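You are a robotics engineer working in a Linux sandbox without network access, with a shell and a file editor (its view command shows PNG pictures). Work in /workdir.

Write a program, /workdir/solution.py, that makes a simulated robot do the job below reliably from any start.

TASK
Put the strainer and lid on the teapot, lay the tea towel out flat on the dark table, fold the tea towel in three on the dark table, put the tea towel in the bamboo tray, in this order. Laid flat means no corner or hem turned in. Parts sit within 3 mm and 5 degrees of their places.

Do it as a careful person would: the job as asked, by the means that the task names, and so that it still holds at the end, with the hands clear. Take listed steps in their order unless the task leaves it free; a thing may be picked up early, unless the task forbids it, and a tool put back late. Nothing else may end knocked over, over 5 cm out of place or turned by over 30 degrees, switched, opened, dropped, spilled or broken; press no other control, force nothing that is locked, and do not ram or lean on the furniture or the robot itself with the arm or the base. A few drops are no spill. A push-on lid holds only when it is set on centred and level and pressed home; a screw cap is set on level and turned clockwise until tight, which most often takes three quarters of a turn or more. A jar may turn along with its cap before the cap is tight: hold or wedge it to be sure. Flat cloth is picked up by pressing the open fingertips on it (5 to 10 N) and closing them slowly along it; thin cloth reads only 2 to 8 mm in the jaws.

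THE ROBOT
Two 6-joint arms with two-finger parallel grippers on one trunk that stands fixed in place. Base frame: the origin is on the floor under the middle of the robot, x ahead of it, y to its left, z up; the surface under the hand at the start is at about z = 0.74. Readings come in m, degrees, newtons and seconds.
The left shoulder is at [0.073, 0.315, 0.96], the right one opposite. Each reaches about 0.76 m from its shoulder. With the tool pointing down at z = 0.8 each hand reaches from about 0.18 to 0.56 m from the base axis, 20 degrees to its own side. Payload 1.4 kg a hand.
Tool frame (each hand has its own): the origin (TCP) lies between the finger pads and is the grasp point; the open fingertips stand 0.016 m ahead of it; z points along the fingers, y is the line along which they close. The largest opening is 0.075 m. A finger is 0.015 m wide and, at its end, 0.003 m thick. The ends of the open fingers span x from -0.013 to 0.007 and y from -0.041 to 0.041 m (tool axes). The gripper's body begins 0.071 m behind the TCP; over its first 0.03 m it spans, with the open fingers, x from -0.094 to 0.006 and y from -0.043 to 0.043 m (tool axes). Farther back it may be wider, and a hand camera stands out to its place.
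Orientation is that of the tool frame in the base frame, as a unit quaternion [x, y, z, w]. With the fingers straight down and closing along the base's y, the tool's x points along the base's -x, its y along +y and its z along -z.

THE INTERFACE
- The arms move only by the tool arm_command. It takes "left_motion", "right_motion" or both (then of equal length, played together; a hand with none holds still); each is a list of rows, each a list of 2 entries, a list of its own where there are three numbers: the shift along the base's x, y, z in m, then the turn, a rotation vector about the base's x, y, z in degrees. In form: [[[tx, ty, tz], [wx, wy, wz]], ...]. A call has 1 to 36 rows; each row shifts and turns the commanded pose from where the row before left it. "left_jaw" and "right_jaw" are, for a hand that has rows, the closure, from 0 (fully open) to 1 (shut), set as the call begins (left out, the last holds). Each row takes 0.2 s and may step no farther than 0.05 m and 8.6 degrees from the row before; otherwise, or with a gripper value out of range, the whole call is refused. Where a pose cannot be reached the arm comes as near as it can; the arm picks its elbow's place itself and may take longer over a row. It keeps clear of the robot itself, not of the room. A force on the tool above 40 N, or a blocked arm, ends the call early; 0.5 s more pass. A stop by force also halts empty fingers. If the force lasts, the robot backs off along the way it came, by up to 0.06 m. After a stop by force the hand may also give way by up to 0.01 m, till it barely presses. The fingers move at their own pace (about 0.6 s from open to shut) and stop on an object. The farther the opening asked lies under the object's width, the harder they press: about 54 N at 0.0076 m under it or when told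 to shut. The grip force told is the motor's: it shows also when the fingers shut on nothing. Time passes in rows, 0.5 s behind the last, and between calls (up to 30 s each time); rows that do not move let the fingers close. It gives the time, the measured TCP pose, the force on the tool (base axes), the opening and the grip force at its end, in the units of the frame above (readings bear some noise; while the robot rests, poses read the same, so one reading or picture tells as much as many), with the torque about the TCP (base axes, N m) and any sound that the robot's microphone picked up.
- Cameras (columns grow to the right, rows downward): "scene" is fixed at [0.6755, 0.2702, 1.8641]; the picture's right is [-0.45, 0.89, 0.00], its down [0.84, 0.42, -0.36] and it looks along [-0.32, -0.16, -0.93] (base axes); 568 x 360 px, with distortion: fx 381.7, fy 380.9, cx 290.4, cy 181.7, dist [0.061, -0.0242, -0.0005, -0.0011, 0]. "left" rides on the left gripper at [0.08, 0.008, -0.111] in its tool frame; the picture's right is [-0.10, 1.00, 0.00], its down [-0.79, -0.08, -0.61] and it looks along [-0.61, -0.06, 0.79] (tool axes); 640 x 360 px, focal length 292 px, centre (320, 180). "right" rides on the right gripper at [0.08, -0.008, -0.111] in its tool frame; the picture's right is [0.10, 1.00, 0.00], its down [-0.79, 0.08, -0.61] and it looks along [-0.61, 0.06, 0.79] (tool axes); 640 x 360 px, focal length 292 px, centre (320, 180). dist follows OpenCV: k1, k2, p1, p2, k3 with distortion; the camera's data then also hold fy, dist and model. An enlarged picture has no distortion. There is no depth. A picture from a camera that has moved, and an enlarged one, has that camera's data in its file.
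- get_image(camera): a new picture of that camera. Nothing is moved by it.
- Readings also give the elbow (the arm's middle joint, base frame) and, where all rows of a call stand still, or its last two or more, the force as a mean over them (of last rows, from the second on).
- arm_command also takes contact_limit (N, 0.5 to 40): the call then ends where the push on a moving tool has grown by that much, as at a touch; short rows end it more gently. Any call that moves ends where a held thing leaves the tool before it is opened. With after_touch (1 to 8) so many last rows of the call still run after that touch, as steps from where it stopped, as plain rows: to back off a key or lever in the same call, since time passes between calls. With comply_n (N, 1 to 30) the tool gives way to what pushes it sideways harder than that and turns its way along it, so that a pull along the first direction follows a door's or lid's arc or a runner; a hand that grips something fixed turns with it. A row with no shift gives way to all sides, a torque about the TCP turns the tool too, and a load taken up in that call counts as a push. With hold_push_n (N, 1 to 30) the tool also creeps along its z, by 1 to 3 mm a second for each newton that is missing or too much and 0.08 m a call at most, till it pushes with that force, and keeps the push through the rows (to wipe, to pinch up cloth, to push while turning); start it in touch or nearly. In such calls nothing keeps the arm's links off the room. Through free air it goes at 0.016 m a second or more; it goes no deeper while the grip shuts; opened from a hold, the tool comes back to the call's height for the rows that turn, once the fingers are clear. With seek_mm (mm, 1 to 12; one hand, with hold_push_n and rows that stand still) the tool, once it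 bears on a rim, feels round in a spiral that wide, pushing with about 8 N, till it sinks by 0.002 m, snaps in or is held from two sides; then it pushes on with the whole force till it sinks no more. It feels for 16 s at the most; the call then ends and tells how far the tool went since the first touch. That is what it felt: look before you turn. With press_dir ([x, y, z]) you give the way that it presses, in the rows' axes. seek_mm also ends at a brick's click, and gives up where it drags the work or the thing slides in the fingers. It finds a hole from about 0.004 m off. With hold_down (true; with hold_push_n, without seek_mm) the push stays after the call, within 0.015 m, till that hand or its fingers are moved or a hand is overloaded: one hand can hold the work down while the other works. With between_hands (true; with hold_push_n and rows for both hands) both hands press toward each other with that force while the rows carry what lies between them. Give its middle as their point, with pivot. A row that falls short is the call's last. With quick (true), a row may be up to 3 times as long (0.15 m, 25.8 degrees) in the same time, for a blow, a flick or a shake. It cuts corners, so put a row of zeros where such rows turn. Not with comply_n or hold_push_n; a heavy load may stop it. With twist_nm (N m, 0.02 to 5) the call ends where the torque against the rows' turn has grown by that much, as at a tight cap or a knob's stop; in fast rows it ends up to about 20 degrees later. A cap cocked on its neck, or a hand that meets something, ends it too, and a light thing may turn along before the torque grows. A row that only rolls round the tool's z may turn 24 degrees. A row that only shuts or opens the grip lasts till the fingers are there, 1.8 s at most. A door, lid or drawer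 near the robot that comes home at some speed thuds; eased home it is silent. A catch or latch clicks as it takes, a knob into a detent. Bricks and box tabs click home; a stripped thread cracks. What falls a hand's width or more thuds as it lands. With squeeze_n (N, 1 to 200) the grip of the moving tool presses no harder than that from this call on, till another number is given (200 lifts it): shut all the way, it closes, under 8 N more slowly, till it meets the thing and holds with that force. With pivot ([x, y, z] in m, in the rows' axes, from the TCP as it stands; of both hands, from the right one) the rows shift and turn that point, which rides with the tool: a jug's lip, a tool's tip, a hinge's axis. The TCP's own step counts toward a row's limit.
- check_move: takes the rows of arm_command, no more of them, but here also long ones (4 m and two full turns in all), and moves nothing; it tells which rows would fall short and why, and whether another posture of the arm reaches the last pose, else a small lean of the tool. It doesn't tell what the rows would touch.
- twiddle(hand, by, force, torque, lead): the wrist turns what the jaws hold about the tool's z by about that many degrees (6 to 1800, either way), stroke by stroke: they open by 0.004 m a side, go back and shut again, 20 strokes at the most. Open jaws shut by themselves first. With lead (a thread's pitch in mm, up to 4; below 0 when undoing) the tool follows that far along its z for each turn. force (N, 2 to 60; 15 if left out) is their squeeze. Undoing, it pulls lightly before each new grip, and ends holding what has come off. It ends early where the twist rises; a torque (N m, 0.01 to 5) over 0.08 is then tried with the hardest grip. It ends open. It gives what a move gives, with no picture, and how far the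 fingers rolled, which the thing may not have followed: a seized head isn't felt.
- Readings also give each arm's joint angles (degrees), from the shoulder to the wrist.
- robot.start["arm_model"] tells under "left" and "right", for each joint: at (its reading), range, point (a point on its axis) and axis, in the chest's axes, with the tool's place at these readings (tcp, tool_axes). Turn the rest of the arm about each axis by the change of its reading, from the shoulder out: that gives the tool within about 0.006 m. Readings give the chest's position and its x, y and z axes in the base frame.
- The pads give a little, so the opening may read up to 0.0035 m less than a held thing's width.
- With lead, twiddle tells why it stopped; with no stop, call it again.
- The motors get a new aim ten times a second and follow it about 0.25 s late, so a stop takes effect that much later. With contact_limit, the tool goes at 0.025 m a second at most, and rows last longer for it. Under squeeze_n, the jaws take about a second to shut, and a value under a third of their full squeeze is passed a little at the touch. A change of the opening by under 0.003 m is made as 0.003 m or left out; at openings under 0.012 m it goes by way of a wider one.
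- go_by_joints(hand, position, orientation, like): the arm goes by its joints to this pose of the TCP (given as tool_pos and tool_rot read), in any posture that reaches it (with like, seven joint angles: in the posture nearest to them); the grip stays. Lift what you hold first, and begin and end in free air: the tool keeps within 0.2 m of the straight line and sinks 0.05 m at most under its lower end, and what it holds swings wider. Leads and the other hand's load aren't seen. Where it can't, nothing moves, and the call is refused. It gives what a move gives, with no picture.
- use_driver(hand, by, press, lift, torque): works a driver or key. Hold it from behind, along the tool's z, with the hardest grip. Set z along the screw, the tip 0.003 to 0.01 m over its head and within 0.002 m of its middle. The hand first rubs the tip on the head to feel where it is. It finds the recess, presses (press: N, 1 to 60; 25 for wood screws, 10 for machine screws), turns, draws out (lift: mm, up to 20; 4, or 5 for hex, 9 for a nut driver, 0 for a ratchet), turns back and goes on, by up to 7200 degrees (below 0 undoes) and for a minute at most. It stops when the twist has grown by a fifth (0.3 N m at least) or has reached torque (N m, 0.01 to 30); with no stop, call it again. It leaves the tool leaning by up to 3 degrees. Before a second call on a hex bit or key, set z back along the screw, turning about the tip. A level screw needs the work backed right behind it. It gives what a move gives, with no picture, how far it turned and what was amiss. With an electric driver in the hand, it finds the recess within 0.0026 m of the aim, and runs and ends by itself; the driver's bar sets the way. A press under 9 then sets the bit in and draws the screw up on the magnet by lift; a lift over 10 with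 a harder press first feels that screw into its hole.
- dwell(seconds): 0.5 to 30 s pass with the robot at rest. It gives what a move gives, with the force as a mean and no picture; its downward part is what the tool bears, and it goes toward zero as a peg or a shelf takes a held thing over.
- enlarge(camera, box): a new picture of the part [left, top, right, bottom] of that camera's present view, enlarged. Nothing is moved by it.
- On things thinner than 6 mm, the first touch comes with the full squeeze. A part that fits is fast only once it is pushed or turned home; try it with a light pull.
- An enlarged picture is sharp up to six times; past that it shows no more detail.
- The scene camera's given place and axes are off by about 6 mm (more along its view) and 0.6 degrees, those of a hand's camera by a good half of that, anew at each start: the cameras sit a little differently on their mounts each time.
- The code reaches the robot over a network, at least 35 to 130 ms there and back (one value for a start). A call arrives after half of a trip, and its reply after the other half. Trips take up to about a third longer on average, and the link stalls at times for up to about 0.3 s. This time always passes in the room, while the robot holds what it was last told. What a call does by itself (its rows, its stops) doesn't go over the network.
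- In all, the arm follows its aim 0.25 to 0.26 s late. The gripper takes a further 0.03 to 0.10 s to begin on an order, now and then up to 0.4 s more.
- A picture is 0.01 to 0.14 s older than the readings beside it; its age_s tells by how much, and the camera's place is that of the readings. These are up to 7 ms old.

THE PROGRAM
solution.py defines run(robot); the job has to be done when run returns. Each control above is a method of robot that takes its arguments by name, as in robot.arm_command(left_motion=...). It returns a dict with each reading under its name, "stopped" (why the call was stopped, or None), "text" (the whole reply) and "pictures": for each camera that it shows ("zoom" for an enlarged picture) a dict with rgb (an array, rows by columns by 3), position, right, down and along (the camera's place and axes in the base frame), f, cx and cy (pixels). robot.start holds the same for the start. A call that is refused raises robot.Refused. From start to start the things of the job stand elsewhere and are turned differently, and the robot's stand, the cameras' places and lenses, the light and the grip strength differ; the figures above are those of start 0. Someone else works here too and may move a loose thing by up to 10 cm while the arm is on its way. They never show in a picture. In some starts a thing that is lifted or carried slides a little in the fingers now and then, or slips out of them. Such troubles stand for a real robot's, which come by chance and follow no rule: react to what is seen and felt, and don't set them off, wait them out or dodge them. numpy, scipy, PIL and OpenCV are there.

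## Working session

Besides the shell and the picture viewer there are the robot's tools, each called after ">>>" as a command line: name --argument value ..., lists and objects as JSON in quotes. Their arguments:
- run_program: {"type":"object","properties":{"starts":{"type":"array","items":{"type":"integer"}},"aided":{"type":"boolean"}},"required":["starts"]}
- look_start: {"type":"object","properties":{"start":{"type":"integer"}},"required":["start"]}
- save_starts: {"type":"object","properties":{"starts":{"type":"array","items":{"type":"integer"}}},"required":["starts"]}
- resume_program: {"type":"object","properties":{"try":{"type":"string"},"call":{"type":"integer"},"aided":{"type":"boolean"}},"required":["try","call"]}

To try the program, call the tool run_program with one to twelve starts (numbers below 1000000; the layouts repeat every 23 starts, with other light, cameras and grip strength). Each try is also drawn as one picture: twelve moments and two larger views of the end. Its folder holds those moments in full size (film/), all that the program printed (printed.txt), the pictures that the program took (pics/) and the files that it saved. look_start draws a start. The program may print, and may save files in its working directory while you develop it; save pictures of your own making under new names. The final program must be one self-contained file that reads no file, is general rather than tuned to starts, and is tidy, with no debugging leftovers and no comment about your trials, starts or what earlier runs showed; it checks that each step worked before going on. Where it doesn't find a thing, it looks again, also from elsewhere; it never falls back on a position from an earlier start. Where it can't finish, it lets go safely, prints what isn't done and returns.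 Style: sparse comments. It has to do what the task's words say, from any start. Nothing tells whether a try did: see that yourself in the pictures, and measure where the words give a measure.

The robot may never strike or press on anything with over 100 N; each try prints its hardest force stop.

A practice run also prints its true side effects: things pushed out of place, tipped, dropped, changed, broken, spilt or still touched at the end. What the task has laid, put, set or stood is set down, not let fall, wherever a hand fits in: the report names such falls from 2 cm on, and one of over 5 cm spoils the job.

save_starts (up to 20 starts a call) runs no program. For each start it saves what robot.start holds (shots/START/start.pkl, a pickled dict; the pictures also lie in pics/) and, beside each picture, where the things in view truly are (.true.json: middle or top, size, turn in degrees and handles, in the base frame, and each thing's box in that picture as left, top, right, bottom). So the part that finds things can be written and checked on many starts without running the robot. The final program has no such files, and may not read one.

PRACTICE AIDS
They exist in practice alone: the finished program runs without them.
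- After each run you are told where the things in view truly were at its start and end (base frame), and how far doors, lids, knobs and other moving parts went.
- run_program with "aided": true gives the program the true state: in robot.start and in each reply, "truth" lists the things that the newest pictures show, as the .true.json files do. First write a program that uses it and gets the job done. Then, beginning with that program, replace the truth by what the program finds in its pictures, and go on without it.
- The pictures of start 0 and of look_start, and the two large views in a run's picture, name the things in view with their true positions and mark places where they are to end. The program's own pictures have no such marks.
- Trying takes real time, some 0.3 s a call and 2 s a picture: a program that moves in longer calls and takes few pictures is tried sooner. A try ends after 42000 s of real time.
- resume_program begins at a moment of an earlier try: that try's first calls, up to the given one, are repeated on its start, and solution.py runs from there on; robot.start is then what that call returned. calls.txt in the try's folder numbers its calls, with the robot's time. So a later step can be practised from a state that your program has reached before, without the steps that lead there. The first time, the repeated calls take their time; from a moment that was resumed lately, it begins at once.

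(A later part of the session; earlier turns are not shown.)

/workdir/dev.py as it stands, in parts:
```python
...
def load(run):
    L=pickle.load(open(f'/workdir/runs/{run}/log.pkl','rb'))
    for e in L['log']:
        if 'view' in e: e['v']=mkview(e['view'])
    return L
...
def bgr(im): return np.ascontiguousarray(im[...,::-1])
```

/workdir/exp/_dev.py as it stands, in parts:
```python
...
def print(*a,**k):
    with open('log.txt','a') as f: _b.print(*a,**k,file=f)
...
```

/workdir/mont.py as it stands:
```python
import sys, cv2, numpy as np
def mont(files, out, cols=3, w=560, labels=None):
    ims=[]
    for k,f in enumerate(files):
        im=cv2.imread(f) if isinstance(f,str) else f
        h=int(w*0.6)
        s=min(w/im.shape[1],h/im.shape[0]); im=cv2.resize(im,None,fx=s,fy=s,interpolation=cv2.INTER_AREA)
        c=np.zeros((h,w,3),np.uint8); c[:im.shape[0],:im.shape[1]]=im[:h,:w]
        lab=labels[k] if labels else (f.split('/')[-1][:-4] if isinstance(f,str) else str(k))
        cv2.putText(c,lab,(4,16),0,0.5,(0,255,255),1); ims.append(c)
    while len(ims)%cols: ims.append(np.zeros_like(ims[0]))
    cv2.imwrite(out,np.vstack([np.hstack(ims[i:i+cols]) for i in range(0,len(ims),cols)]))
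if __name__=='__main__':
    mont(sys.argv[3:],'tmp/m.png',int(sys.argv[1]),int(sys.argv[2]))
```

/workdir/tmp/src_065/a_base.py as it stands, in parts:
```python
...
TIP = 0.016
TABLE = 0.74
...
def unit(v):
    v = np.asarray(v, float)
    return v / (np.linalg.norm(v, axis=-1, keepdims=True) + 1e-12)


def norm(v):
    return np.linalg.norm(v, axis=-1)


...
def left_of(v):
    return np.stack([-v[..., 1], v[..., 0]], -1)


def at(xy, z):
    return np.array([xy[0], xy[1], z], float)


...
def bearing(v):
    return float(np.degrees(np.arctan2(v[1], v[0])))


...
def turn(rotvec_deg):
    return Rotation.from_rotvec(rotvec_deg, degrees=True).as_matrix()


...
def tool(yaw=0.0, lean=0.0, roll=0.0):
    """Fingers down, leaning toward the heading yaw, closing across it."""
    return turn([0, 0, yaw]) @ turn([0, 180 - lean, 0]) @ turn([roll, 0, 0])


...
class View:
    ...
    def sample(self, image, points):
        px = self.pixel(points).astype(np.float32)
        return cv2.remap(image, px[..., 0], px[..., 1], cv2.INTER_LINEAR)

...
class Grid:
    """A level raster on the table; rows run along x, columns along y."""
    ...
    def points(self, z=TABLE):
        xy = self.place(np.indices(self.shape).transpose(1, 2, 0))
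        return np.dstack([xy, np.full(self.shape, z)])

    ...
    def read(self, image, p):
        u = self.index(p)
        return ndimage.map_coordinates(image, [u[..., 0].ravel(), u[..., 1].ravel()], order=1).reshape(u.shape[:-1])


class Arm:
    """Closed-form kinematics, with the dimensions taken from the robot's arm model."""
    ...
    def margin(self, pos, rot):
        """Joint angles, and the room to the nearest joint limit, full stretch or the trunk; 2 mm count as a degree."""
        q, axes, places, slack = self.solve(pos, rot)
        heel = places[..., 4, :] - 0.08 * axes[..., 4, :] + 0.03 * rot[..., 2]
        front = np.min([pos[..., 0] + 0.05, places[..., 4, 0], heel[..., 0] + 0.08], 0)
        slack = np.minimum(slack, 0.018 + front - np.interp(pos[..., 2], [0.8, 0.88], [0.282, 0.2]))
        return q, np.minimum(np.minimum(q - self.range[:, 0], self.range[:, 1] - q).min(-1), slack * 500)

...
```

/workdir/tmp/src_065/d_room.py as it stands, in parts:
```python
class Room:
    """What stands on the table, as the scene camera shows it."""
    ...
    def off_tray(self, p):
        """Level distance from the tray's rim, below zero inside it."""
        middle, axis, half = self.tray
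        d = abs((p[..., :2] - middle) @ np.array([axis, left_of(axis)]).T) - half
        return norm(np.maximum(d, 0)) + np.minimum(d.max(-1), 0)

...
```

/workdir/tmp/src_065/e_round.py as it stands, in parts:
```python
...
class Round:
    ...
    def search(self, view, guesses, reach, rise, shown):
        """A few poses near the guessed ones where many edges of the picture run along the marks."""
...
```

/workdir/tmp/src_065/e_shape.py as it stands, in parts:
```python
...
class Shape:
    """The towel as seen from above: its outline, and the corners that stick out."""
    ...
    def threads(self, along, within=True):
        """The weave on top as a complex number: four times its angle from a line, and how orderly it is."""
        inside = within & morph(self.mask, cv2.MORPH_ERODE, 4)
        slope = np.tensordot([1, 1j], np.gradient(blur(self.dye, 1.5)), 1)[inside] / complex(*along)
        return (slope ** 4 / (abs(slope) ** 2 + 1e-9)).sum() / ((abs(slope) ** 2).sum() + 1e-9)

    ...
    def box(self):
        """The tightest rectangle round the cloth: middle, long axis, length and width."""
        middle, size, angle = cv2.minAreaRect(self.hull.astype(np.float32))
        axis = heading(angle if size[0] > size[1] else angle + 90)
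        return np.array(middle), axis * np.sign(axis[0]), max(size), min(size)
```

```bash
cd /workdir; for s in 415 417 420 421 425 426 429 431 434 435 436; do echo "== $s"; python3 - <<E
import re
L=open('runs/070_start$s/moves.txt').read().split('\n')
for i,l in enumerate(L):
    m=re.search(r'\| r tip=\[(.*?)\].*w=([\d.]+)/(\d+)',l)
    if m and '| l' not in l and i>4:
        # find shut after w=45
        p=re.search(r'w=([\d.]+)/',L[i-1])
        if p and '| l' not in L[i-1] and 40<float(p.group(1))<50 and float(m.group(2))<15 and re.search(r'n=(\d+)',L[i-2]) and int(re.search(r'n=(\d+)',L[i-2]).group(1))>=7:
            for k in range(i-3,i+1): print(re.sub(r'\s+',' ',L[k])[:130])
            print()
E
done
```

```text
== 415
303 t=503 n=4 | r tip=[ 0.466 -0.276 0.758] lag=[-2. 1. -9.] z=[-0.1 0.7 -0.7] F=[ 8. -3. 1.] w=44.9/0 
304 t=506 n=8 | r tip=[ 0.468 -0.263 0.757] lag=[-8. 22. -7.] z=[-0. 0.7 -0.7] F=[ 2. -8. 7.] w=44.9/0 
305 t=508 n=9 | r tip=[ 0.467 -0.255 0.737] lag=[-14. 19. -14.] z=[ 0. 0.1 -1. ] F=[ 4. -4. 11.] w=45.2/1 
306 t=509 n=2 | r tip=[ 0.466 -0.244 0.737] lag=[-13. 9. -13.] z=[ 0. 0.1 -1. ] F=[ 2. -2. 9.] w=5.3/60 

== 417
289 t=502 n=5 | r tip=[ 0.453 -0.25 0.755] lag=[ 0. -1. -6.] z=[-0.1 0.7 -0.7] F=[ 3. -2. 3.] w=45.0/0 
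290 t=504 n=8 | r tip=[ 0.457 -0.23 0.754] lag=[-8. 15. -6.] z=[-0.1 0.7 -0.7] F=[ 5. -8. 5.] w=45.0/0 
291 t=506 n=9 | r tip=[ 0.453 -0.212 0.739] lag=[-12. 1. -16.] z=[ 0. 0.2 -1. ] F=[ 3. -1. 11.] w=45.0/0 
292 t=508 n=2 | r tip=[ 0.455 -0.208 0.742] lag=[-14. -2. -19.] z=[ 0. 0.2 -1. ] F=[ 2. -2. 11.] w=6.5/28 

305 t=527 n=5 | r tip=[ 0.46 -0.251 0.755] lag=[-1. -1. -6.] z=[-0.1 0.7 -0.7] F=[ 2. -2. 4.] w=45.0/0 
306 t=529 n=8 | r tip=[ 0.463 -0.23 0.754] lag=[-8. 14. -6.] z=[-0.1 0.7 -0.7] F=[ 3. -7. 5.] w=45.1/0 
307 t=532 n=9 | r tip=[ 0.463 -0.219 0.738] lag=[-15. 8. -16.] z=[ 0. 0.1 -1. ] F=[ 6. -3. 11.] w=45.3/1 
308 t=533 n=2 | r tip=[ 0.46 -0.217 0.737] lag=[-13. 6. -15.] z=[ 0. 0.1 -1. ] F=[ 2. -2. 10.] w=5.0/52 

== 420
249 t=402 n=5 | r tip=[ 0.418 -0.222 0.753] lag=[ 1. -2. -4.] z=[-0. 0.7 -0.7] F=[-3. 0. 5.] w=44.7/0 
250 t=404 n=8 | r tip=[ 0.426 -0.203 0.752] lag=[-7. 15. -7.] z=[ 0. 0.7 -0.7] F=[ 1. -8. 6.] w=44.7/0 
251 t=406 n=9 | r tip=[ 0.422 -0.182 0.739] lag=[-10. -2. -17.] z=[ 0. 0.2 -1. ] F=[ 3. 0. 10.] w=44.7/0 
252 t=408 n=2 | r tip=[ 0.422 -0.18 0.737] lag=[-10. -3. -15.] z=[ 0. 0.2 -1. ] F=[ 2. -1. 10.] w=4.4/57 

== 421
189 t=301 n=5 | r tip=[ 0.495 -0.112 0.758] lag=[ -2. -0. -10.] z=[-0. 0.7 -0.7] F=[ 3. -2. 4.] w=45.5/0 
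190 t=303 n=8 | r tip=[ 0.501 -0.091 0.758] lag=[ -9. 15. -10.] z=[ 0. 0.7 -0.7] F=[ 8. -4. 4.] w=45.5/0 
191 t=305 n=9 | r tip=[ 0.497 -0.073 0.744] lag=[-13. -2. -26.] z=[ 0. 0.2 -1. ] F=[-10. -6. 9.] w=45.5/0 
192 t=311 n=2 | r tip=[ 0.494 -0.067 0.741] lag=[-10. -7. -23.] z=[ 0. 0.2 -1. ] F=[-2. -1. 7.] w=5.2/13 

== 425
== 426
145 t=210 n=5 | r tip=[ 0.47 -0.126 0.757] lag=[-0. -1. -8.] z=[-0. 0.7 -0.7] F=[-0. -1. 4.] w=44.5/0 
146 t=213 n=8 | r tip=[ 0.475 -0.096 0.757] lag=[-6. 5. -9.] z=[-0. 0.7 -0.7] F=[-0. -0. 3.] w=44.6/0 
147 t=215 n=9 | r tip=[ 0.472 -0.083 0.743] lag=[-11. -5. -24.] z=[ 0. 0.2 -1. ] F=[-10. -6. 9.] w=44.5/0 
148 t=217 n=2 | r tip=[ 0.47 -0.082 0.74 ] lag=[ -9. -6. -21.] z=[ 0. 0.2 -1. ] F=[-0. -1. 7.] w=7.5/51 

161 t=232 n=5 | r tip=[ 0.481 -0.136 0.756] lag=[-0. -2. -9.] z=[-0. 0.7 -0.7] F=[ 0. -2. 3.] w=45.2/0 
162 t=234 n=7 | r tip=[ 0.486 -0.107 0.757] lag=[-7. 4. -9.] z=[-0. 0.7 -0.7] F=[-1. -2. 4.] w=45.4/0 
163 t=236 n=9 | r tip=[ 0.486 -0.098 0.743] lag=[-14. -1. -24.] z=[ 0. 0.2 -1. ] F=[11. 2. 8.] w=45.4/0 
164 t=238 n=2 | r tip=[ 0.484 -0.099 0.74 ] lag=[-12. -1. -21.] z=[ 0. 0.2 -1. ] F=[ 2. -1. 8.] w=8.1/54 

202 t=291 n=5 | r tip=[ 0.468 -0.144 0.752] lag=[-2. -3. -8.] z=[-0. 0.5 -0.8] F=[ 1. -1. 5.] w=44.6/0 
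203 t=293 n=7 | r tip=[ 0.474 -0.121 0.757] lag=[-8. 6. -8.] z=[ 0. 0.7 -0.7] F=[ 3. -2. 2.] w=44.7/0 
204 t=295 n=9 | r tip=[ 0.472 -0.108 0.742] lag=[-14. -3. -22.] z=[ 0. 0.2 -1. ] F=[-8. -4. 7.] w=44.7/0 
205 t=297 n=2 | r tip=[ 0.471 -0.107 0.74 ] lag=[-13. -4. -20.] z=[ 0. 0.2 -1. ] F=[ 1. -1. 6.] w=8.1/52 

== 429
304 t=470 n=5 | r tip=[ 0.434 -0.322 0.755] lag=[-0. -1. -6.] z=[ 0. 0.7 -0.7] F=[-4. 1. 4.] w=45.2/0 
305 t=472 n=8 | r tip=[ 0.441 -0.31 0.754] lag=[-5. 23. -7.] z=[ 0.1 0.7 -0.7] F=[ 2. -10. 8.] w=45.2/1 
306 t=475 n=9 | r tip=[ 0.441 -0.302 0.737] lag=[-12. 20. -13.] z=[ 0. 0.1 -1. ] F=[-4. -4. 13.] w=45.6/2 
307 t=476 n=2 | r tip=[ 0.441 -0.287 0.737] lag=[-12. 6. -13.] z=[ 0. 0.1 -1. ] F=[ 0. -3. 11.] w=11.0/51 

320 t=490 n=5 | r tip=[ 0.442 -0.325 0.755] lag=[-1. -0. -6.] z=[ 0. 0.7 -0.7] F=[-5. 2. 4.] w=44.8/0 
321 t=492 n=8 | r tip=[ 0.45 -0.31 0.754] lag=[-6. 20. -7.] z=[ 0.1 0.7 -0.7] F=[ 0. -9. 6.] w=45.2/0 
322 t=494 n=9 | r tip=[ 0.45 -0.302 0.737] lag=[-13. 17. -14.] z=[ 0. 0.1 -1. ] F=[ 4. -2. 10.] w=45.2/1 
323 t=496 n=2 | r tip=[ 0.449 -0.291 0.737] lag=[-12. 7. -13.] z=[ 0. 0.1 -1. ] F=[ 1. -3. 10.] w=11.4/51 

336 t=509 n=5 | r tip=[ 0.422 -0.327 0.755] lag=[ 1. -1. -6.] z=[ 0.1 0.7 -0.7] F=[-4. 2. 3.] w=44.8/0 
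337 t=511 n=8 | r tip=[ 0.431 -0.31 0.754] lag=[-5. 17. -7.] z=[ 0.1 0.7 -0.7] F=[ 2. -8. 6.] w=44.8/0 
338 t=514 n=9 | r tip=[ 0.431 -0.302 0.738] lag=[-11. 15. -14.] z=[ 0. 0.1 -1. ] F=[ 7. -3. 10.] w=44.8/0 
339 t=515 n=2 | r tip=[ 0.429 -0.294 0.737] lag=[ -9. 7. -13.] z=[ 0. 0.1 -1. ] F=[ 2. -3. 9.] w=3.8/50 

== 431
171 t=251 n=5 | r tip=[ 0.454 -0.287 0.76 ] lag=[ -3. 0. -11.] z=[ 0. 0.7 -0.7] F=[-8. 3. 5.] w=44.6/0 
172 t=253 n=8 | r tip=[ 0.46 -0.276 0.759] lag=[ -7. 24. -10.] z=[ 0. 0.7 -0.7] F=[ 3. -11. 8.] w=44.8/1 
173 t=256 n=9 | r tip=[ 0.459 -0.267 0.743] lag=[-13. 21. -18.] z=[ 0. 0.1 -1. ] F=[ 3. -4. 12.] w=45.0/1 
174 t=257 n=2 | r tip=[ 0.457 -0.25 0.742] lag=[-11. 5. -18.] z=[ 0. 0.1 -1. ] F=[ 2. -2. 11.] w=3.4/55 

187 t=277 n=5 | r tip=[ 0.465 -0.284 0.76 ] lag=[ -0. -1. -11.] z=[-0. 0.7 -0.7] F=[ 4. -3. 2.] w=45.1/0 
188 t=279 n=8 | r tip=[ 0.468 -0.275 0.759] lag=[ -4. 25. -10.] z=[ 0. 0.7 -0.7] F=[-2. -9. 9.] w=45.2/0 
189 t=281 n=9 | r tip=[ 0.467 -0.266 0.743] lag=[-10. 21. -19.] z=[ 0. 0.1 -1. ] F=[ 3. -4. 12.] w=45.5/1 
190 t=283 n=2 | r tip=[ 0.466 -0.253 0.742] lag=[ -8. 9. -19.] z=[ 0. 0.1 -1. ] F=[ 1. -3. 11.] w=3.0/55 

203 t=298 n=5 | r tip=[ 0.446 -0.295 0.76 ] lag=[ 1. -1. -11.] z=[ 0. 0.7 -0.7] F=[-8. 3. 6.] w=44.9/0 
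204 t=300 n=8 | r tip=[ 0.451 -0.283 0.759] lag=[ -4. 23. -10.] z=[ 0. 0.7 -0.7] F=[ -0. -10. 9.] w=45.0/0 
205 t=302 n=9 | r tip=[ 0.45 -0.273 0.743] lag=[-10. 19. -18.] z=[ 0. 0.1 -1. ] F=[ 8. -4. 12.] w=45.4/1 
206 t=304 n=2 | r tip=[ 0.45 -0.26 0.742] lag=[ -9. 7. -18.] z=[ 0. 0.2 -1. ] F=[-1. -3. 12.] w=3.5/55 

== 434
179 t=273 n=5 | r tip=[ 0.45 -0.335 0.755] lag=[ 0. 1. -9.] z=[-0.1 0.6 -0.8] F=[ 2. -2. 4.] w=44.5/0 
180 t=275 n=7 | r tip=[ 0.453 -0.315 0.757] lag=[-6. 14. -9.] z=[-0.1 0.7 -0.7] F=[ 8. -8. 4.] w=44.6/0 
181 t=277 n=9 | r tip=[ 0.453 -0.306 0.742] lag=[-14. 12. -17.] z=[ 0. 0.1 -1. ] F=[ 1. -3. 12.] w=44.6/0 
182 t=279 n=2 | r tip=[ 0.451 -0.299 0.742] lag=[-11. 5. -16.] z=[ 0. 0.1 -1. ] F=[ 1. -2. 10.] w=2.9/57 

195 t=294 n=5 | r tip=[ 0.435 -0.339 0.754] lag=[-1. -1. -9.] z=[-0.1 0.6 -0.8] F=[ 6. -2. 2.] w=44.6/0 
196 t=296 n=7 | r tip=[ 0.439 -0.319 0.757] lag=[-8. 11. -8.] z=[-0. 0.7 -0.7] F=[-2. -1. 4.] w=44.8/0 
197 t=298 n=9 | r tip=[ 0.437 -0.304 0.743] lag=[-13. 4. -17.] z=[ 0. 0.1 -1. ] F=[ 3. -1. 10.] w=44.8/0 
198 t=300 n=2 | r tip=[ 0.436 -0.302 0.743] lag=[-12. 2. -17.] z=[ 0. 0.1 -1. ] F=[ 3. -2. 9.] w=7.2/32 

== 435
145 t=224 n=6 | r tip=[ 0.504 -0.302 0.752] lag=[-1. -0. -6.] z=[-0. 0.6 -0.8] F=[10. -4. 2.] w=44.4/0 
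146 t=226 n=7 | r tip=[ 0.507 -0.281 0.753] lag=[-5. 12. -7.] z=[ 0. 0.7 -0.7] F=[-6. 1. 2.] w=44.7/0 
147 t=228 n=9 | r tip=[ 0.507 -0.275 0.737] lag=[-12. 11. -19.] z=[ 0. 0.1 -1. ] F=[-2. -2. 10.] w=44.7/0 
148 t=234 n=2 | r tip=[ 0.506 -0.272 0.737] lag=[-11. 8. -18.] z=[ 0. 0.1 -1. ] F=[-1. -2. 9.] w=4.1/21 

276 t=471 n=6 | r tip=[ 0.496 -0.309 0.751] lag=[ 1. -1. -6.] z=[-0. 0.6 -0.8] F=[-0. 0. 4.] w=45.2/0 
277 t=473 n=7 | r tip=[ 0.499 -0.283 0.755] lag=[-4. 5. -8.] z=[-0. 0.7 -0.7] F=[ 4. -1. 1.] w=45.5/0 
278 t=476 n=9 | r tip=[ 0.497 -0.272 0.74 ] lag=[ -9. 1. -20.] z=[ 0. 0.2 -1. ] F=[ 5. -1. 8.] w=45.2/0 
279 t=478 n=2 | r tip=[ 0.493 -0.27 0.737] lag=[ -6. -1. -17.] z=[ 0. 0.2 -1. ] F=[-1. -1. 7.] w=8.4/45 

292 t=493 n=5 | r tip=[ 0.507 -0.304 0.753] lag=[-2. -0. -7.] z=[-0. 0.6 -0.8] F=[ 2. -2. 2.] w=45.2/0 
293 t=495 n=7 | r tip=[ 0.509 -0.282 0.754] lag=[-6. 12. -6.] z=[-0. 0.7 -0.7] F=[-1. -1. 5.] w=45.2/0 
294 t=498 n=9 | r tip=[ 0.509 -0.276 0.737] lag=[-13. 12. -18.] z=[ 0. 0.1 -1. ] F=[ 6. -3. 11.] w=45.2/0 
295 t=499 n=2 | r tip=[ 0.507 -0.272 0.737] lag=[-11. 8. -17.] z=[ 0. 0.1 -1. ] F=[ 1. -2. 10.] w=4.9/54 

423 t=749 n=7 | r tip=[ 0.509 -0.309 0.751] lag=[-0. 0. -5.] z=[-0.1 0.6 -0.8] F=[-7. 2. 4.] w=44.4/0 
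424 t=751 n=7 | r tip=[ 0.511 -0.293 0.753] lag=[-7. 17. -7.] z=[-0.1 0.7 -0.7] F=[-6. -0. 6.] w=44.7/0 
425 t=753 n=9 | r tip=[ 0.511 -0.287 0.737] lag=[-16. 17. -19.] z=[ 0. 0.1 -1. ] F=[ 5. -2. 10.] w=44.9/1 
426 t=755 n=2 | r tip=[ 0.511 -0.284 0.736] lag=[-15. 14. -18.] z=[ 0. 0.1 -1. ] F=[ 2. -3. 10.] w=4.3/54 

606 t=1076 n=5 | r tip=[ 0.496 -0.275 0.755] lag=[-1. -3. -7.] z=[-0.1 0.7 -0.7] F=[ 0. -1. 4.] w=44.9/0 
607 t=1078 n=8 | r tip=[ 0.5 -0.256 0.754] lag=[-9. 14. -7.] z=[-0. 0.7 -0.7] F=[ 5. -7. 5.] w=45.2/0 
608 t=1081 n=9 | r tip=[ 0.499 -0.245 0.738] lag=[-16. 8. -18.] z=[ 0. 0.1 -1. ] F=[ 5. -2. 11.] w=45.2/1 
609 t=1083 n=2 | r tip=[ 0.497 -0.238 0.737] lag=[-14. 1. -17.] z=[ 0. 0.1 -1. ] F=[-1. -3. 10.] w=4.6/53 

== 436
544 t=975 n=5 | r tip=[ 0.501 -0.143 0.758] lag=[ -2. -1. -10.] z=[-0.1 0.7 -0.7] F=[-9. -0. 5.] w=44.5/0 
545 t=977 n=8 | r tip=[ 0.505 -0.128 0.758] lag=[-10. 19. -10.] z=[-0.1 0.7 -0.7] F=[ 13. -10. 6.] w=44.5/0 
546 t=980 n=9 | r tip=[ 0.503 -0.119 0.742] lag=[-16. 13. -24.] z=[ 0. 0.1 -1. ] F=[ 6. -3. 11.] w=44.8/1 
547 t=985 n=2 | r tip=[ 0.502 -0.108 0.741] lag=[-15. 3. -23.] z=[ 0. 0.2 -1. ] F=[ 3. -2. 10.] w=6.7/18 

560 t=1000 n=5 | r tip=[ 0.512 -0.138 0.759] lag=[ -3. -0. -11.] z=[-0.1 0.7 -0.7] F=[7. 0. 4.] w=44.5/0 
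561 t=1002 n=8 | r tip=[ 0.513 -0.129 0.758] lag=[ -9. 26. -10.] z=[-0.1 0.7 -0.7] F=[ 5. -9. 8.] w=44.8/0 
562 t=1004 n=9 | r tip=[ 0.511 -0.119 0.742] lag=[-15. 19. -24.] z=[ 0. 0.1 -1. ] F=[-9. -8. 12.] w=44.8/0 
563 t=1006 n=2 | r tip=[ 0.511 -0.11 0.741] lag=[-14. 10. -24.] z=[ 0. 0.1 -1. ] F=[ 1. -3. 11.] w=6.1/56 
```

```bash
cd /workdir; cat t110.py; cat dev.py; cat t119.py; ls runs/070_start425; grep -n "SHUT r\|scoop\|stow\|LOOK" runs/070_start425/log.txt | tail -14; tail -25 runs/070_start425/moves.txt | cut -c1-150
```

```text
# scene views: strip before, pinched, hung, result for accepted scoops
from dev import *
import glob
rows=[]
for run in sorted(sum((glob.glob(f'runs/{r}_start*') for r in sys.argv[1].split(',')),[])):
    if len(sys.argv)>2 and run.split('start')[1] not in sys.argv[2:]: continue
    L=load(run[5:])['log']
    for i,e in enumerate(L):
        if e['tag']=='~hung':
            before=[x for x in L[:i] if x['tag']=='look'][-1]; pin=[x for x in L[:i] if x['tag']=='~pinched'][-1]; hp=[x for x in L[:i] if x['tag']=='handpinched'][-1]
            after=([x for x in L[i:] if x['tag']=='look'] or [before])[0]
            ims=[cv2.resize(np.ascontiguousarray(bgr(x['v'].rgb)),(384,240),interpolation=cv2.INTER_AREA) for x in (before,pin,hp,e,after)]
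            cv2.putText(ims[0],run[-3:],(3,16),0,0.6,(0,255,255),2); rows.append(np.hstack(ims))
cv2.imwrite('tmp/m.png',np.vstack(rows))
import glob,pickle,sys,json,time
for _p in sorted(glob.glob('/workdir/src/*.py')):
    exec(compile(open(_p).read(),_p,'exec'))
from mont import mont
np.set_printoptions(precision=4, suppress=True, linewidth=200)
def mkview(d):
    v=View.__new__(View); v.__dict__.update(d); return v
def load(run):
    L=pickle.load(open(f'/workdir/runs/{run}/log.pkl','rb'))
    for e in L['log']:
        if 'view' in e: e['v']=mkview(e['view'])
    return L
def pic(path):
    d=json.load(open(path[:-4]+'.json')); d['rgb']=cv2.imread(path)[...,::-1]; return View(d)
def bgr(im): return np.ascontiguousarray(im[...,::-1])
# hand pictures of all scoops, with the true corners after
from dev import *
import glob,re
ims=[]
for run in sorted(sum((glob.glob(f'runs/{r}_start*') for r in sys.argv[1].split(',')),[])):
    L=load(run[5:])['log']; ws=[float(l.split('w=')[-1]) for l in open(run+'/log.txt') if l.startswith('[pinched]')]; n=0
    for i,e in enumerate(L):
        if e['tag']=='handpinched':
            before=[x for x in L[:i] if x['tag']=='look'][-1]; after=[x for x in L[i:] if x['tag']=='look'][0]; t=after.get('truth') or {}
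            went=any(x['tag']=='~hung' for x in L[i:L.index(after)] ) if 0 else after['t']-e['t']>14
            room=Room(); room.__dict__.update(before['room']); C=np.array(before['truth']['own_corners']); gap=room.off_tray(C[np.argsort(C[:,1])[:2]].mean(0))
            im=cv2.resize(np.ascontiguousarray(bgr(e['v'].rgb))[:,100:-140],(266,240),interpolation=cv2.INTER_AREA)
            cv2.putText(im,f"{run[-3:]} w{ws[n]} g{gap*1000:.0f} {'GO '+str(t.get('lies_open')) if went else ''}",(3,234),0,0.55,(0,255,255),2); ims.append(im); n+=1
N=7; cv2.imwrite('tmp/m.png',np.vstack([np.hstack((ims[i:i+N]+[0*ims[0]]*N)[:N]) for i in range(0,len(ims),N)]))
calls.txt
film
film.png
log.pkl
log.txt
moves.txt
pics
printed.txt
solution.py
69:    SHUT r z=0.745 F=8 lean=1 open=37 w=0.0 (15, 90, 0.5, True)
71:    SHUT r z=0.746 F=8 lean=2 open=38 w=2.3 (17, 65, 0.5, True)
76:LOOK 3 t=192 real=616 call=126 area=0.065 box=[0.451 0.241] flat=False 
80:    SHUT r z=0.745 F=12 lean=0 open=37 w=1.8 (15, 90, 0.5, False)
85:LOOK 4 t=225 real=721 call=143 area=0.070 box=[0.461 0.243] flat=False 
89:    SHUT r z=0.740 F=11 lean=13 open=38 w=2.5 (15, 90, 0.5, True)
95:LOOK 5 t=281 real=895 call=172 area=0.121 box=[0.417 0.299] flat=True ready
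98:    SHUT r z=0.738 F=11 lean=11 open=38 w=2.3 (15, 90, 0.5, True)
99:LOOK 5h t=299 real=950 call=181 area=0.082 box=[0.312 0.298] flat=False 
102:LOOK 6 t=310 real=979 call=187 area=0.044 box=[0.303 0.151] flat=False 
104:    SHUT r z=0.742 F=8 lean=9 open=45 w=3.8 (15, 90, 0.5, True)
106:   scoop -> True t 327.8
108:   stow -> None t 342.9
109:LOOK 7 t=346 real=1144 call=208 area=0.039 box=[0.317 0.14 ] flat=False 
169 t=274 n=3 | l tip=[0.7   0.162 0.825] lag=[-3. -2.  5.] z=[ 0.6 -0.1 -0.8] F=[ 7. -2. -1.] w=52.6/0 | r tip=[ 0.711 -0.129  0.814] lag=[-5.  9.  6
170 t=281 n=31 | l tip=[0.186 0.539 0.963] lag=[ 0. -1.  7.] z=[ 0. -0. -1.] F=[-0.  0. -1.] w=52.6/0 | r tip=[ 0.189 -0.545  0.969] lag=[-3.  6.  1.]
173 t=286 n=16 | l tip=[0.341 0.107 0.865] lag=[-1. -1. -5.] z=[ 0.1 -0.1 -1. ] F=[ 3. -3.  1.] w=37.6/0 | r tip=[ 0.37  -0.163  0.861] lag=[-1.  1. -
176 t=289 n=3 | l tip=[0.34  0.106 0.763] lag=[-1.  0. -2.] z=[ 0.1 -0.1 -1. ] F=[ 5. -2.  0.] w=37.6/0 | r tip=[ 0.369 -0.161  0.76 ] lag=[-0. -2.  2
177 t=291 n=6 | l tip=[0.339 0.107 0.738] lag=[ -9.   5. -14.] z=[ 0.1 -0.1 -1. ] F=[ 2. -1. 13.] w=37.4/0 | r tip=[ 0.368 -0.163  0.738] lag=[ -9.  -
178 t=297 n=2 | l tip=[0.338 0.105 0.738] lag=[ -8.   7. -14.] z=[ 0.2 -0.1 -1. ] F=[-0.  0. 12.] w=2.0/15 | r tip=[ 0.365 -0.16   0.738] lag=[ -7.  -
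179 t=299 n=9 | l tip=[0.255 0.119 0.981] lag=[0. 3. 3.] z=[ 0.1 -0.3 -1. ] F=[-1.  1. -2.] w=2.0/15 | r tip=[ 0.281 -0.141  0.984] lag=[-1.  0.  1.] 
182 t=304 n=17 | l tip=[0.381 0.111 0.756] lag=[-0.  2.  2.] z=[-0.  -0.2 -1. ] F=[ 5. -2. -1.] w=2.0/15 | r tip=[ 0.396 -0.148  0.759] lag=[-1. -2. -
183 t=305 n=1 | l tip=[0.38  0.111 0.756] lag=[0. 2. 2.] z=[-0.  -0.2 -1. ] F=[-0.  0.  1.] w=52.9/0 | r tip=[ 0.396 -0.151  0.758] lag=[-0.  1. -0.] 
184 t=306 n=3 | l tip=[0.377 0.116 0.808] lag=[4. 0. 3.] z=[-0.1 -0.1 -1. ] F=[ 0.  0. -3.] w=52.9/0 | r tip=[ 0.4   -0.159  0.806] lag=[ 3. -1.  6.] 
185 t=310 n=15 | l tip=[0.186 0.539 0.968] lag=[ 0. -1.  1.] z=[ 0.  0. -1.] F=[-2. -7. -5.] w=52.9/0 | r tip=[ 0.186 -0.536  0.969] lag=[ 1. -2.  1.]
188 t=314 n=12 | r tip=[ 0.448 -0.17   0.839] lag=[2. 4. 3.] z=[-0.   0.4 -0.9] F=[ 1. -1.  1.] w=45.2/0 
190 t=316 n=2 | r tip=[ 0.454 -0.164  0.78 ] lag=[-4. -2. -3.] z=[-0.   0.4 -0.9] F=[2. 0. 1.] w=45.2/0 
191 t=318 n=5 | r tip=[ 0.45  -0.166  0.75 ] lag=[-1. -0. -7.] z=[-0.   0.4 -0.9] F=[-1. -0.  5.] w=45.0/0 
192 t=320 n=6 | r tip=[ 0.453 -0.146  0.757] lag=[-7.  9. -8.] z=[-0.   0.7 -0.7] F=[-2. -2.  3.] w=45.2/0 
193 t=322 n=9 | r tip=[ 0.452 -0.139  0.742] lag=[-13.   5. -19.] z=[ 0.   0.2 -1. ] F=[ 4. -1.  8.] w=45.2/1 
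194 t=328 n=2 | r tip=[ 0.452 -0.135  0.741] lag=[-12.   1. -18.] z=[ 0.   0.2 -1. ] F=[ 0. -1.  8.] w=3.8/13 
197 t=330 n=7 | r tip=[ 0.442 -0.108  0.933] lag=[3. 3. 6.] z=[ 0.1  0.4 -0.9] F=[7. 2. 2.] w=3.6/13 
198 t=332 n=5 | r tip=[ 0.472 -0.085  1.069] lag=[ 1. -1.  0.] z=[ 0.3  0.5 -0.8] F=[-2. -0. -3.] w=3.6/13 
199 t=334 n=7 | r tip=[ 0.679 -0.322  1.047] lag=[-1. -1. -2.] z=[ 0.7 -0.  -0.7] F=[-16.   3.  -8.] w=3.6/13 
202 t=339 n=15 | r tip=[ 0.365 -0.321  0.756] lag=[-7. -2. -8.] z=[ 0. -0. -1.] F=[ 4. -1. -1.] w=3.4/12 
203 t=340 n=1 | r tip=[ 0.365 -0.321  0.755] lag=[-6. -2. -7.] z=[ 0. -0. -1.] F=[-1.  1.  2.] w=22.3/0 
204 t=342 n=3 | r tip=[ 0.341 -0.32   0.755] lag=[ 4. -0.  4.] z=[-0. -0. -1.] F=[4. 1. 2.] w=22.3/0 
205 t=343 n=3 | r tip=[ 0.338 -0.32   0.803] lag=[ 6. -1.  6.] z=[-0. -0. -1.] F=[ 1.  0. -2.] w=22.3/0 
206 t=346 n=10 | r tip=[ 0.182 -0.537  0.967] lag=[ 5. -2.  3.] z=[-0. -0. -1.] F=[ 4. -2.  2.] w=22.3/0 
```

```bash
cd /workdir; cat > t120.py <<'E'
# every look with the towel in the tray after a stow: ortho picture and metrics
from dev import *
import glob
ims=[]
for run in sorted(sum((glob.glob(f'runs/{r}_start*') for r in sys.argv[1].split(',')),[])):
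    try: L=load(run[5:])['log']
    except Exception: continue
    for i,e in enumerate(L):
        if e['tag']=='~hung':
            after=[x for x in L[i:] if x['tag']=='look']
            if not after: continue
            a=after[0]; room=Room(); room.__dict__.update(a['room']); c=room.tray[0]
            g=Grid(c-[.22,.15],c+[.22,.15],.001); s=Shape(a['v'],g)
            _,axis,l,w=s.box(); sq=s.area/l/w; th=s.threads(axis).real; off=room.off_tray(s.hull).max()
            ok=0.265<l<0.325 and .122<w<.168 and sq>.82 and th>.27 and off<.002
            t=a.get('truth') or {}
            if not ok and len(sys.argv)<3: print(run[5:],'rejected',f'{l:.3f} {w:.3f} sq{sq:.2f} th{th:.2f} off{off*1000:.0f}',t.get('lies_open')); continue
            C=np.array(t['own_corners']) if t else None
            print(run[5:],'OK' if ok else 'no',f'{l:.3f} {w:.3f} A{s.area:.4f} sq{sq:.2f} th{th:.2f} off{off*1000:.0f}',t.get('lies_open'),t.get('top_z'), C is not None and np.round([norm(C[0]-C[1]),norm(C[1]-C[2]),norm(C[2]-C[3]),norm(C[3]-C[0])],3))
            im=bgr(a['v'].sample(a['v'].rgb,g.points(TABLE+.008))); im=cv2.resize(im,None,fx=.75,fy=.75,interpolation=cv2.INTER_AREA)
            cv2.putText(im,f"{run[5:8]}/{run[-3:]} sq{sq:.2f} th{th:.2f}",(2,14),0,0.5,(0,255,255),2); cv2.putText(im,f"{l:.3f} {w:.3f} {t.get('lies_open')}",(2,325),0,0.5,(0,255,255),2); ims.append(im)
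N=8; cv2.imwrite('tmp/m.png',np.vstack([np.hstack((ims[i:i+N]+[0*ims[0]]*N)[:N]) for i in range(0,len(ims),N)]))
E
python3 t120.py 044,070
```

```text
044_start391 OK 0.302 0.152 A0.0421 sq0.92 th0.41 off-32 0.35 0.769 [0.276 0.138 0.289 0.084]
044_start393 rejected 0.309 0.171 sq0.87 th0.31 off-26 0.39
044_start393 OK 0.305 0.136 A0.0390 sq0.94 th0.41 off-27 0.33 0.778 [0.296 0.119 0.295 0.131]
044_start396 OK 0.302 0.140 A0.0404 sq0.95 th0.38 off-14 0.34 0.776 [0.294 0.117 0.271 0.097]
044_start397 rejected 0.351 0.227 sq0.60 th0.31 off23 0.4
044_start397 rejected 0.379 0.163 sq0.64 th-0.04 off16 0.33
044_start400 OK 0.318 0.157 A0.0437 sq0.87 th0.45 off-20 0.36 0.768 [0.287 0.136 0.291 0.078]
044_start401 OK 0.306 0.149 A0.0411 sq0.90 th0.41 off-24 0.34 0.769 [0.266 0.138 0.281 0.147]
044_start404 OK 0.299 0.149 A0.0419 sq0.94 th0.43 off-36 0.34 0.775 [0.29  0.098 0.288 0.124]
044_start405 OK 0.306 0.156 A0.0449 sq0.94 th0.45 off-24 0.36 0.767 [0.287 0.136 0.293 0.134]
044_start407 OK 0.301 0.143 A0.0396 sq0.92 th0.36 off-23 0.33 0.778 [0.279 0.034 0.29  0.107]
044_start409 OK 0.310 0.151 A0.0441 sq0.94 th0.45 off-25 0.36 0.763 [0.299 0.123 0.293 0.109]
044_start410 rejected 0.311 0.209 sq0.64 th0.28 off23 0.35
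044_start410 OK 0.303 0.150 A0.0411 sq0.90 th0.43 off-33 0.35 0.775 [0.295 0.087 0.282 0.13 ]
044_start411 OK 0.307 0.162 A0.0437 sq0.88 th0.40 off-6 0.35 0.773 [0.283 0.085 0.284 0.128]
070_start415 OK 0.300 0.152 A0.0426 sq0.94 th0.42 off-29 0.34 0.773 [0.292 0.125 0.286 0.056]
070_start417 OK 0.302 0.143 A0.0396 sq0.92 th0.43 off-29 0.32 0.781 [0.289 0.134 0.289 0.096]
070_start420 OK 0.298 0.151 A0.0419 sq0.93 th0.43 off-28 0.33 0.784 [0.285 0.114 0.28  0.099]
070_start421 OK 0.301 0.147 A0.0424 sq0.96 th0.48 off-19 0.34 0.765 [0.293 0.125 0.291 0.119]
070_start425 OK 0.317 0.140 A0.0388 sq0.87 th0.42 off1 0.32 0.772 [0.274 0.04  0.286 0.129]
070_start426 OK 0.299 0.148 A0.0387 sq0.87 th0.40 off-28 0.32 0.779 [0.279 0.107 0.289 0.119]
070_start429 OK 0.299 0.150 A0.0434 sq0.97 th0.47 off-25 0.36 0.772 [0.291 0.121 0.296 0.126]
070_start431 OK 0.304 0.150 A0.0428 sq0.94 th0.49 off-23 0.34 0.777 [0.281 0.123 0.282 0.121]
070_start434 OK 0.317 0.149 A0.0413 sq0.87 th0.41 off-29 0.33 0.773 [0.295 0.112 0.284 0.12 ]
070_start435 rejected 0.314 0.245 sq0.67 th0.44 off24 0.43
070_start435 rejected 0.306 0.145 sq0.88 th0.20 off-15 0.32
070_start435 rejected 0.331 0.206 sq0.73 th0.31 off29 0.41
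070_start435 OK 0.303 0.145 A0.0402 sq0.91 th0.43 off-28 0.33 0.77 [0.234 0.082 0.292 0.121]
070_start436 OK 0.304 0.150 A0.0423 sq0.93 th0.41 off-15 0.34 0.769 [0.271 0.114 0.289 0.113]
```

View /workdir/tmp/m.png

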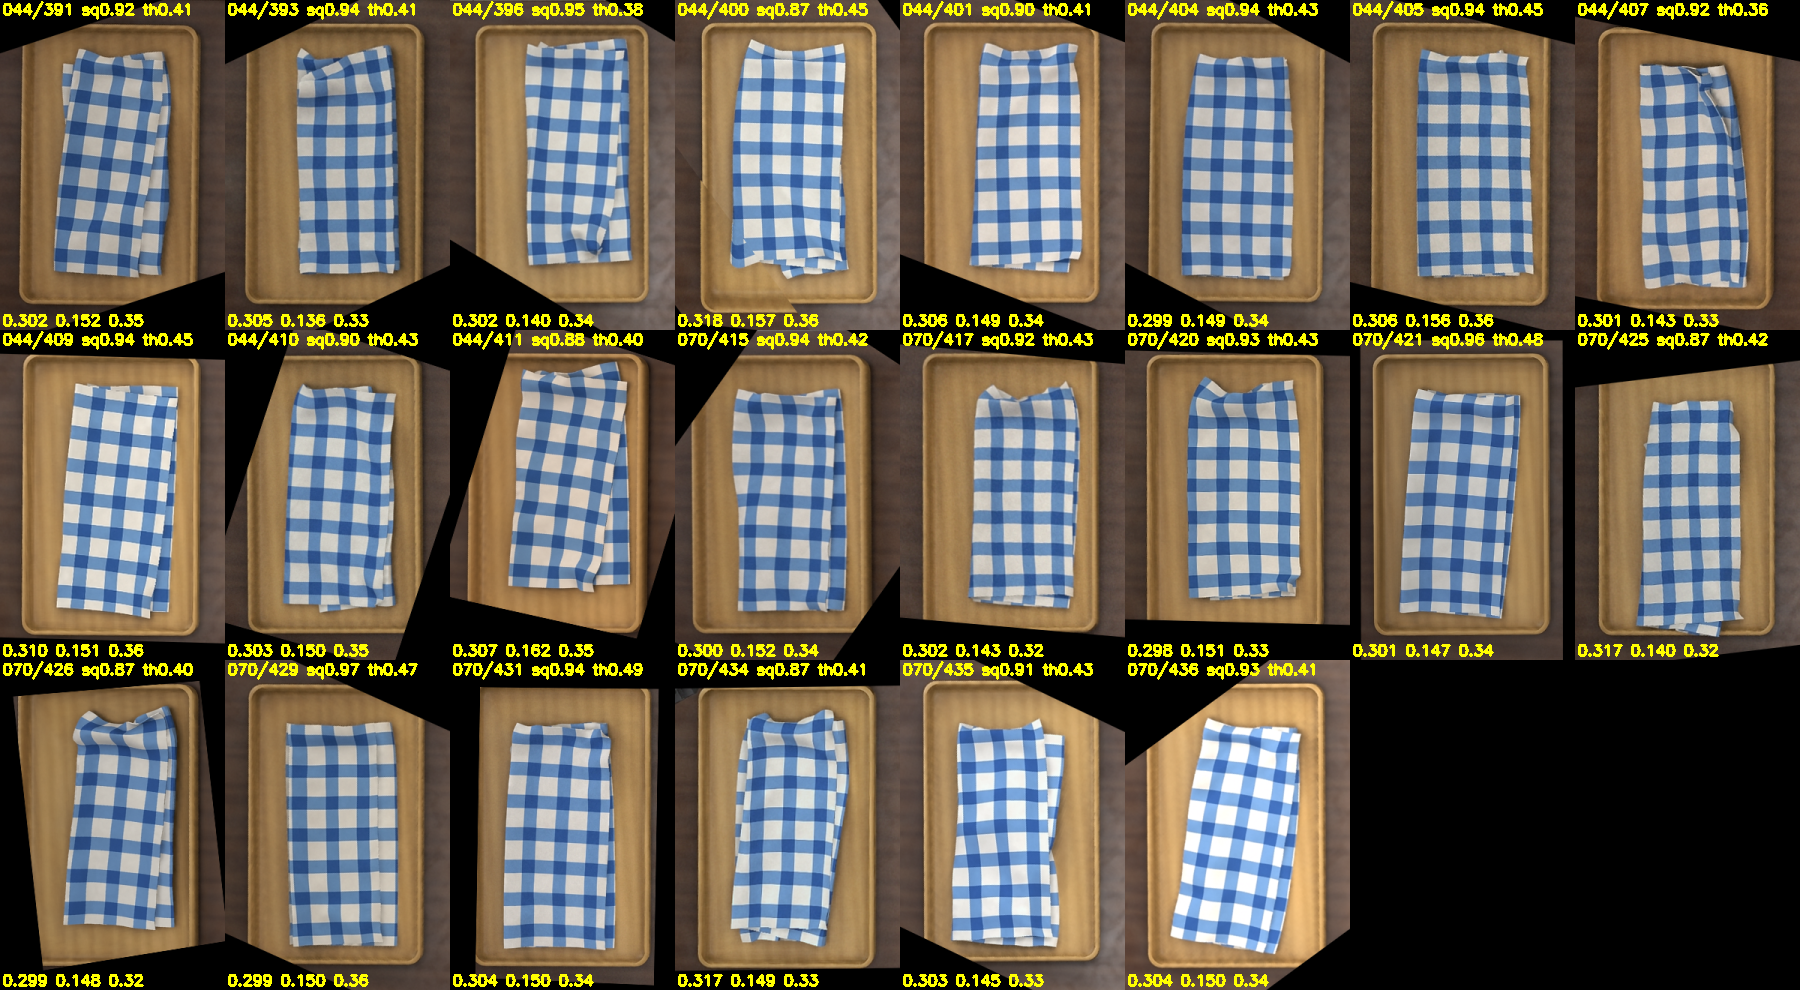

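```bash
cd /workdir; grep -n "scoop\|LOOK\|nudge" runs/070_start415/log.txt | tail -16 | cut -c1-120; sed -n '/^26[0-9] /,/^303 /p' runs/070_start415/moves.txt | cut -c1-330 | grep -v "| l" | head -20; cat t70.py
```

```text
127:LOOK 9 t=409 real=1351 call=247 area=0.067 box=[0.302 0.245] flat=False 
134:LOOK 10 t=442 real=1431 call=264 area=0.119 box=[0.412 0.297] flat=True ready
138:LOOK 10h t=454 real=1455 call=273 area=0.095 box=[0.421 0.349] flat=False 
141:LOOK 11 t=466 real=1480 call=279 area=0.040 box=[0.301 0.142] flat=False 
143:   scoop -> False t 469.1
145:LOOK 12 t=472 real=1485 call=283 area=0.040 box=[0.301 0.142] flat=False 
147:   scoop -> False t 475.3
149:LOOK 13 t=478 real=1491 call=287 area=0.040 box=[0.301 0.142] flat=False 
151:   scoop -> False t 481.6
153:LOOK 14 t=484 real=1496 call=291 area=0.040 box=[0.301 0.142] flat=False 
155:   scoop -> False t 487.8
157:LOOK 15 t=490 real=1501 call=295 area=0.040 box=[0.301 0.142] flat=False 
159:   scoop -> False t 493.9
161:LOOK 16 t=497 real=1506 call=299 area=0.040 box=[0.301 0.142] flat=False 
165:   scoop -> True t 509.3
168:LOOK 17 t=526 real=1593 call=320 area=0.043 box=[0.3   0.152] flat=False 
280 t=469 n=11 | r tip=[ 0.472 -0.273  0.885] lag=[ -1.  -2. -36.] z=[ 0.   0.7 -0.7] F=[ 8. -3.  2.] w=44.9/0  !!right hand out of reach, approached as far as the arm can: row 11 (row 11: joint 4 at its end (1 is at the shoulder); short by 0.032 m and 6.0 degrees)
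281 t=472 n=10 | r tip=[ 0.184 -0.534  0.964] lag=[ 4. -3.  5.] z=[ 0.  0. -1.] F=[-3.  6. -4.] w=44.9/0 
284 t=475 n=11 | r tip=[ 0.48  -0.275  0.899] lag=[  3.   2. -50.] z=[ 0.1  0.7 -0.7] F=[ 7. -3.  3.] w=44.9/0  !!right hand out of reach, approached as far as the arm can: row 11 (row 11: joint 4 at its end (1 is at the shoulder); short by 0.044 m and 8.0 degrees)
285 t=478 n=10 | r tip=[ 0.186 -0.536  0.963] lag=[ 2. -1.  6.] z=[ 0.  0. -1.] F=[ 2. -5.  2.] w=44.9/0 
288 t=482 n=11 | r tip=[ 0.465 -0.275  0.886] lag=[  0.   0. -37.] z=[ 0.   0.7 -0.7] F=[ 6. -2.  2.] w=44.9/0  !!right hand out of reach, approached as far as the arm can: row 11 (row 11: joint 4 at its end (1 is at the shoulder); short by 0.034 m and 6.0 degrees)
289 t=484 n=10 | r tip=[ 0.183 -0.534  0.963] lag=[ 4. -3.  6.] z=[ 0.  0. -1.] F=[ 2. -2.  0.] w=44.9/0 
292 t=488 n=11 | r tip=[ 0.472 -0.273  0.884] lag=[ -1.  -1. -35.] z=[ 0.   0.7 -0.7] F=[ 8. -2.  2.] w=44.9/0  !!right hand out of reach, approached as far as the arm can: row 11 (row 11: joint 4 at its end (1 is at the shoulder); short by 0.034 m and 6.0 degrees)
293 t=490 n=10 | r tip=[ 0.181 -0.536  0.967] lag=[ 7. -1.  2.] z=[ 0.  0. -1.] F=[ 2. -4.  1.] w=44.9/0 
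296 t=494 n=11 | r tip=[ 0.481 -0.274  0.898] lag=[  1.  -0. -48.] z=[ 0.1  0.7 -0.7] F=[10. -3.  2.] w=44.9/0  !!right hand out of reach, approached as far as the arm can: row 11 (row 11: joint 4 at its end (1 is at the shoulder); short by 0.045 m and 8.0 degrees)
297 t=497 n=10 | r tip=[ 0.187 -0.541  0.972] lag=[ 1.  4. -3.] z=[ 0.  0. -1.] F=[ 0.  0. -3.] w=44.9/0 
300 t=500 n=11 | r tip=[ 0.467 -0.27   0.88 ] lag=[ -2.  -5. -32.] z=[ 0.   0.7 -0.7] F=[ 5. -3.  1.] w=44.9/0  !!right hand out of reach, approached as far as the arm can: row 11 (row 11: joint 4 at its end (1 is at the shoulder); short by 0.028 m and 5.0 degrees)
302 t=502 n=3 | r tip=[ 0.459 -0.274  0.779] lag=[ 4. -0.  5.] z=[-0.1  0.7 -0.7] F=[0. 0. 1.] w=44.9/0 
303 t=503 n=4 | r tip=[ 0.466 -0.276  0.758] lag=[-2.  1. -9.] z=[-0.1  0.7 -0.7] F=[ 8. -3.  1.] w=44.9/0 
# dry run of a resumed experiment: python3 t70.py JOB
from t12 import *
import os
src=open('solution.py').read().replace("with open('log.txt','a') as f: _b.print(*a,**k,file=f)","_b.print(*a,**k)").replace("'log.pkl'","'tmp/log.pkl'").replace("'moves.txt'","'tmp/moves.txt'").replace("'cal.pkl'","'tmp/cal.pkl'")
g={}; exec(compile(src,'solution.py','exec'),g)
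L=load('022_start301'); st=pickle.load(open(f'shots/2/start.pkl','rb')); start.update(st); start['stopped']=None; start['text']=''; start.pop('truth',0)
class F2(Fake):
    class Refused(Exception): pass
    def arm_command(s,**a):
        import io,contextlib
        o=io.StringIO()
        with contextlib.redirect_stdout(o): r=Fake.arm_command(s,**a)
        for l in o.getvalue().splitlines():
            if float(l.split()[-1])<4: print('   !!',l)
        for h in HANDS:
            if h+'_jaw' in a: r[h+'_gripper_width']=max(.075*(1-a[h+'_jaw']),.008); r[h+'_gripper_force']=0
        r['t']=r['t']+.2*len(a.get('left_motion') or a['right_motion'])+.6
        return r
f=F2(); f.arms={h:Arm(start['arm_model'][h],np.array(start['chest position'])) for h in HANDS}
g['Rig'].learn=lambda *a,**k:None; g['Rig'].fit_mount=lambda *a:None
pic_=g['Rig'].picture
def pc(rig,c,b=None):
    l=dict(rig.latest); v=pic_(rig,c,b); rig.latest=l; return v
g['Rig'].picture=pc
v=[e for e in L['log'] if e['tag']=='look'][6]['v']
g['Towel'].look=lambda T:g['Shape'](v,Grid([.15,-.65],[.85,.35],.001))
g['job']=lambda J,n:J[int(sys.argv[1])]
g['run'](f)
```

```bash
cd /workdir; cat > t121.py <<'E'
from dev import *
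L=load('070_start415'); st=L['start']; m=st['arm_model']['right']; print(m['range'],m['at'])
A=Arm(m,np.array(st['chest position']))
axis=unit([0.03,1])
for y in (-.29,):
  for z in (.19,.12,.09,.06,.026,0):
    for tilt in (45,30):
        rot=turn(at(-tilt*left_of(axis),0))@tool(bearing(axis)-90)
        pos=at([.468,y],TABLE+z)+rot@[0,.0255*np.sign(rot[2,1]),-TIP]
        q,mm=A.margin(pos,rot); print(z,tilt,q.round(0),round(float(mm),1))
E
python3 t121.py; grep -n "^28[0-1]\|^30[0-3]" runs/070_start415/calls.txt | cut -c1-600; grep -h "joint 4" runs/0[47]*/moves.txt | wc -l;  grep -h "out of reach" runs/070*/moves.txt runs/044*/moves.txt | sed 's/.*(row [0-9]*: //' | cut -d';' -f1 | sort | uniq -c
```

```text
[[-148.0, 173.0], [-88.0, 118.0], [0.0, 0.0], [2.0, 175.0], [-88.0, 88.0], [2.0, 178.0], [-118.0, 118.0]] [26.19, 7.63, 0.0, 95.68, 76.97, 89.82, 26.31]
0.19 45 [-13.  50.  49.  92. 134. -16.] -3.8
0.19 30 [ -8.  45.  52.  86. 120.  -7.] 1.8
0.12 45 [-13.  51.  63.  77. 134. -16.] 11.2
0.12 30 [ -8.  46.  67.  71. 120.  -7.] 17.4
0.09 45 [-13.  53.  66.  71. 134. -16.] 16.6
0.09 30 [ -8.  47.  71.  65. 120.  -7.] 23.1
0.06 45 [-13.  56.  69.  66. 134. -16.] 21.5
0.06 30 [ -8.  50.  74.  60. 120.  -7.] 28.4
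0.026 45 [-13.  59.  70.  61. 134. -16.] 26.6
0.026 30 [ -8.  53.  76.  54. 120.  -7.] 33.8
0 45 [-13.  62.  71.  58. 134. -16.] 30.0
0 30 [ -8.  56.  77.  50. 120.  -7.] 37.7
280:280 469.1 s arm_command
281:281 471.8 s arm_command
300:300 500.1 s arm_command
301:301 500.1 s get_image
302:302 502.0 s arm_command
303:303 503.4 s arm_command
20
     13 joint 4 at its end (1 is at the shoulder)
      3 joint 6 at its end (1 is at the shoulder)
     15 the arm can't take that pose from this posture
      8 the arm would meet the robot's body
```

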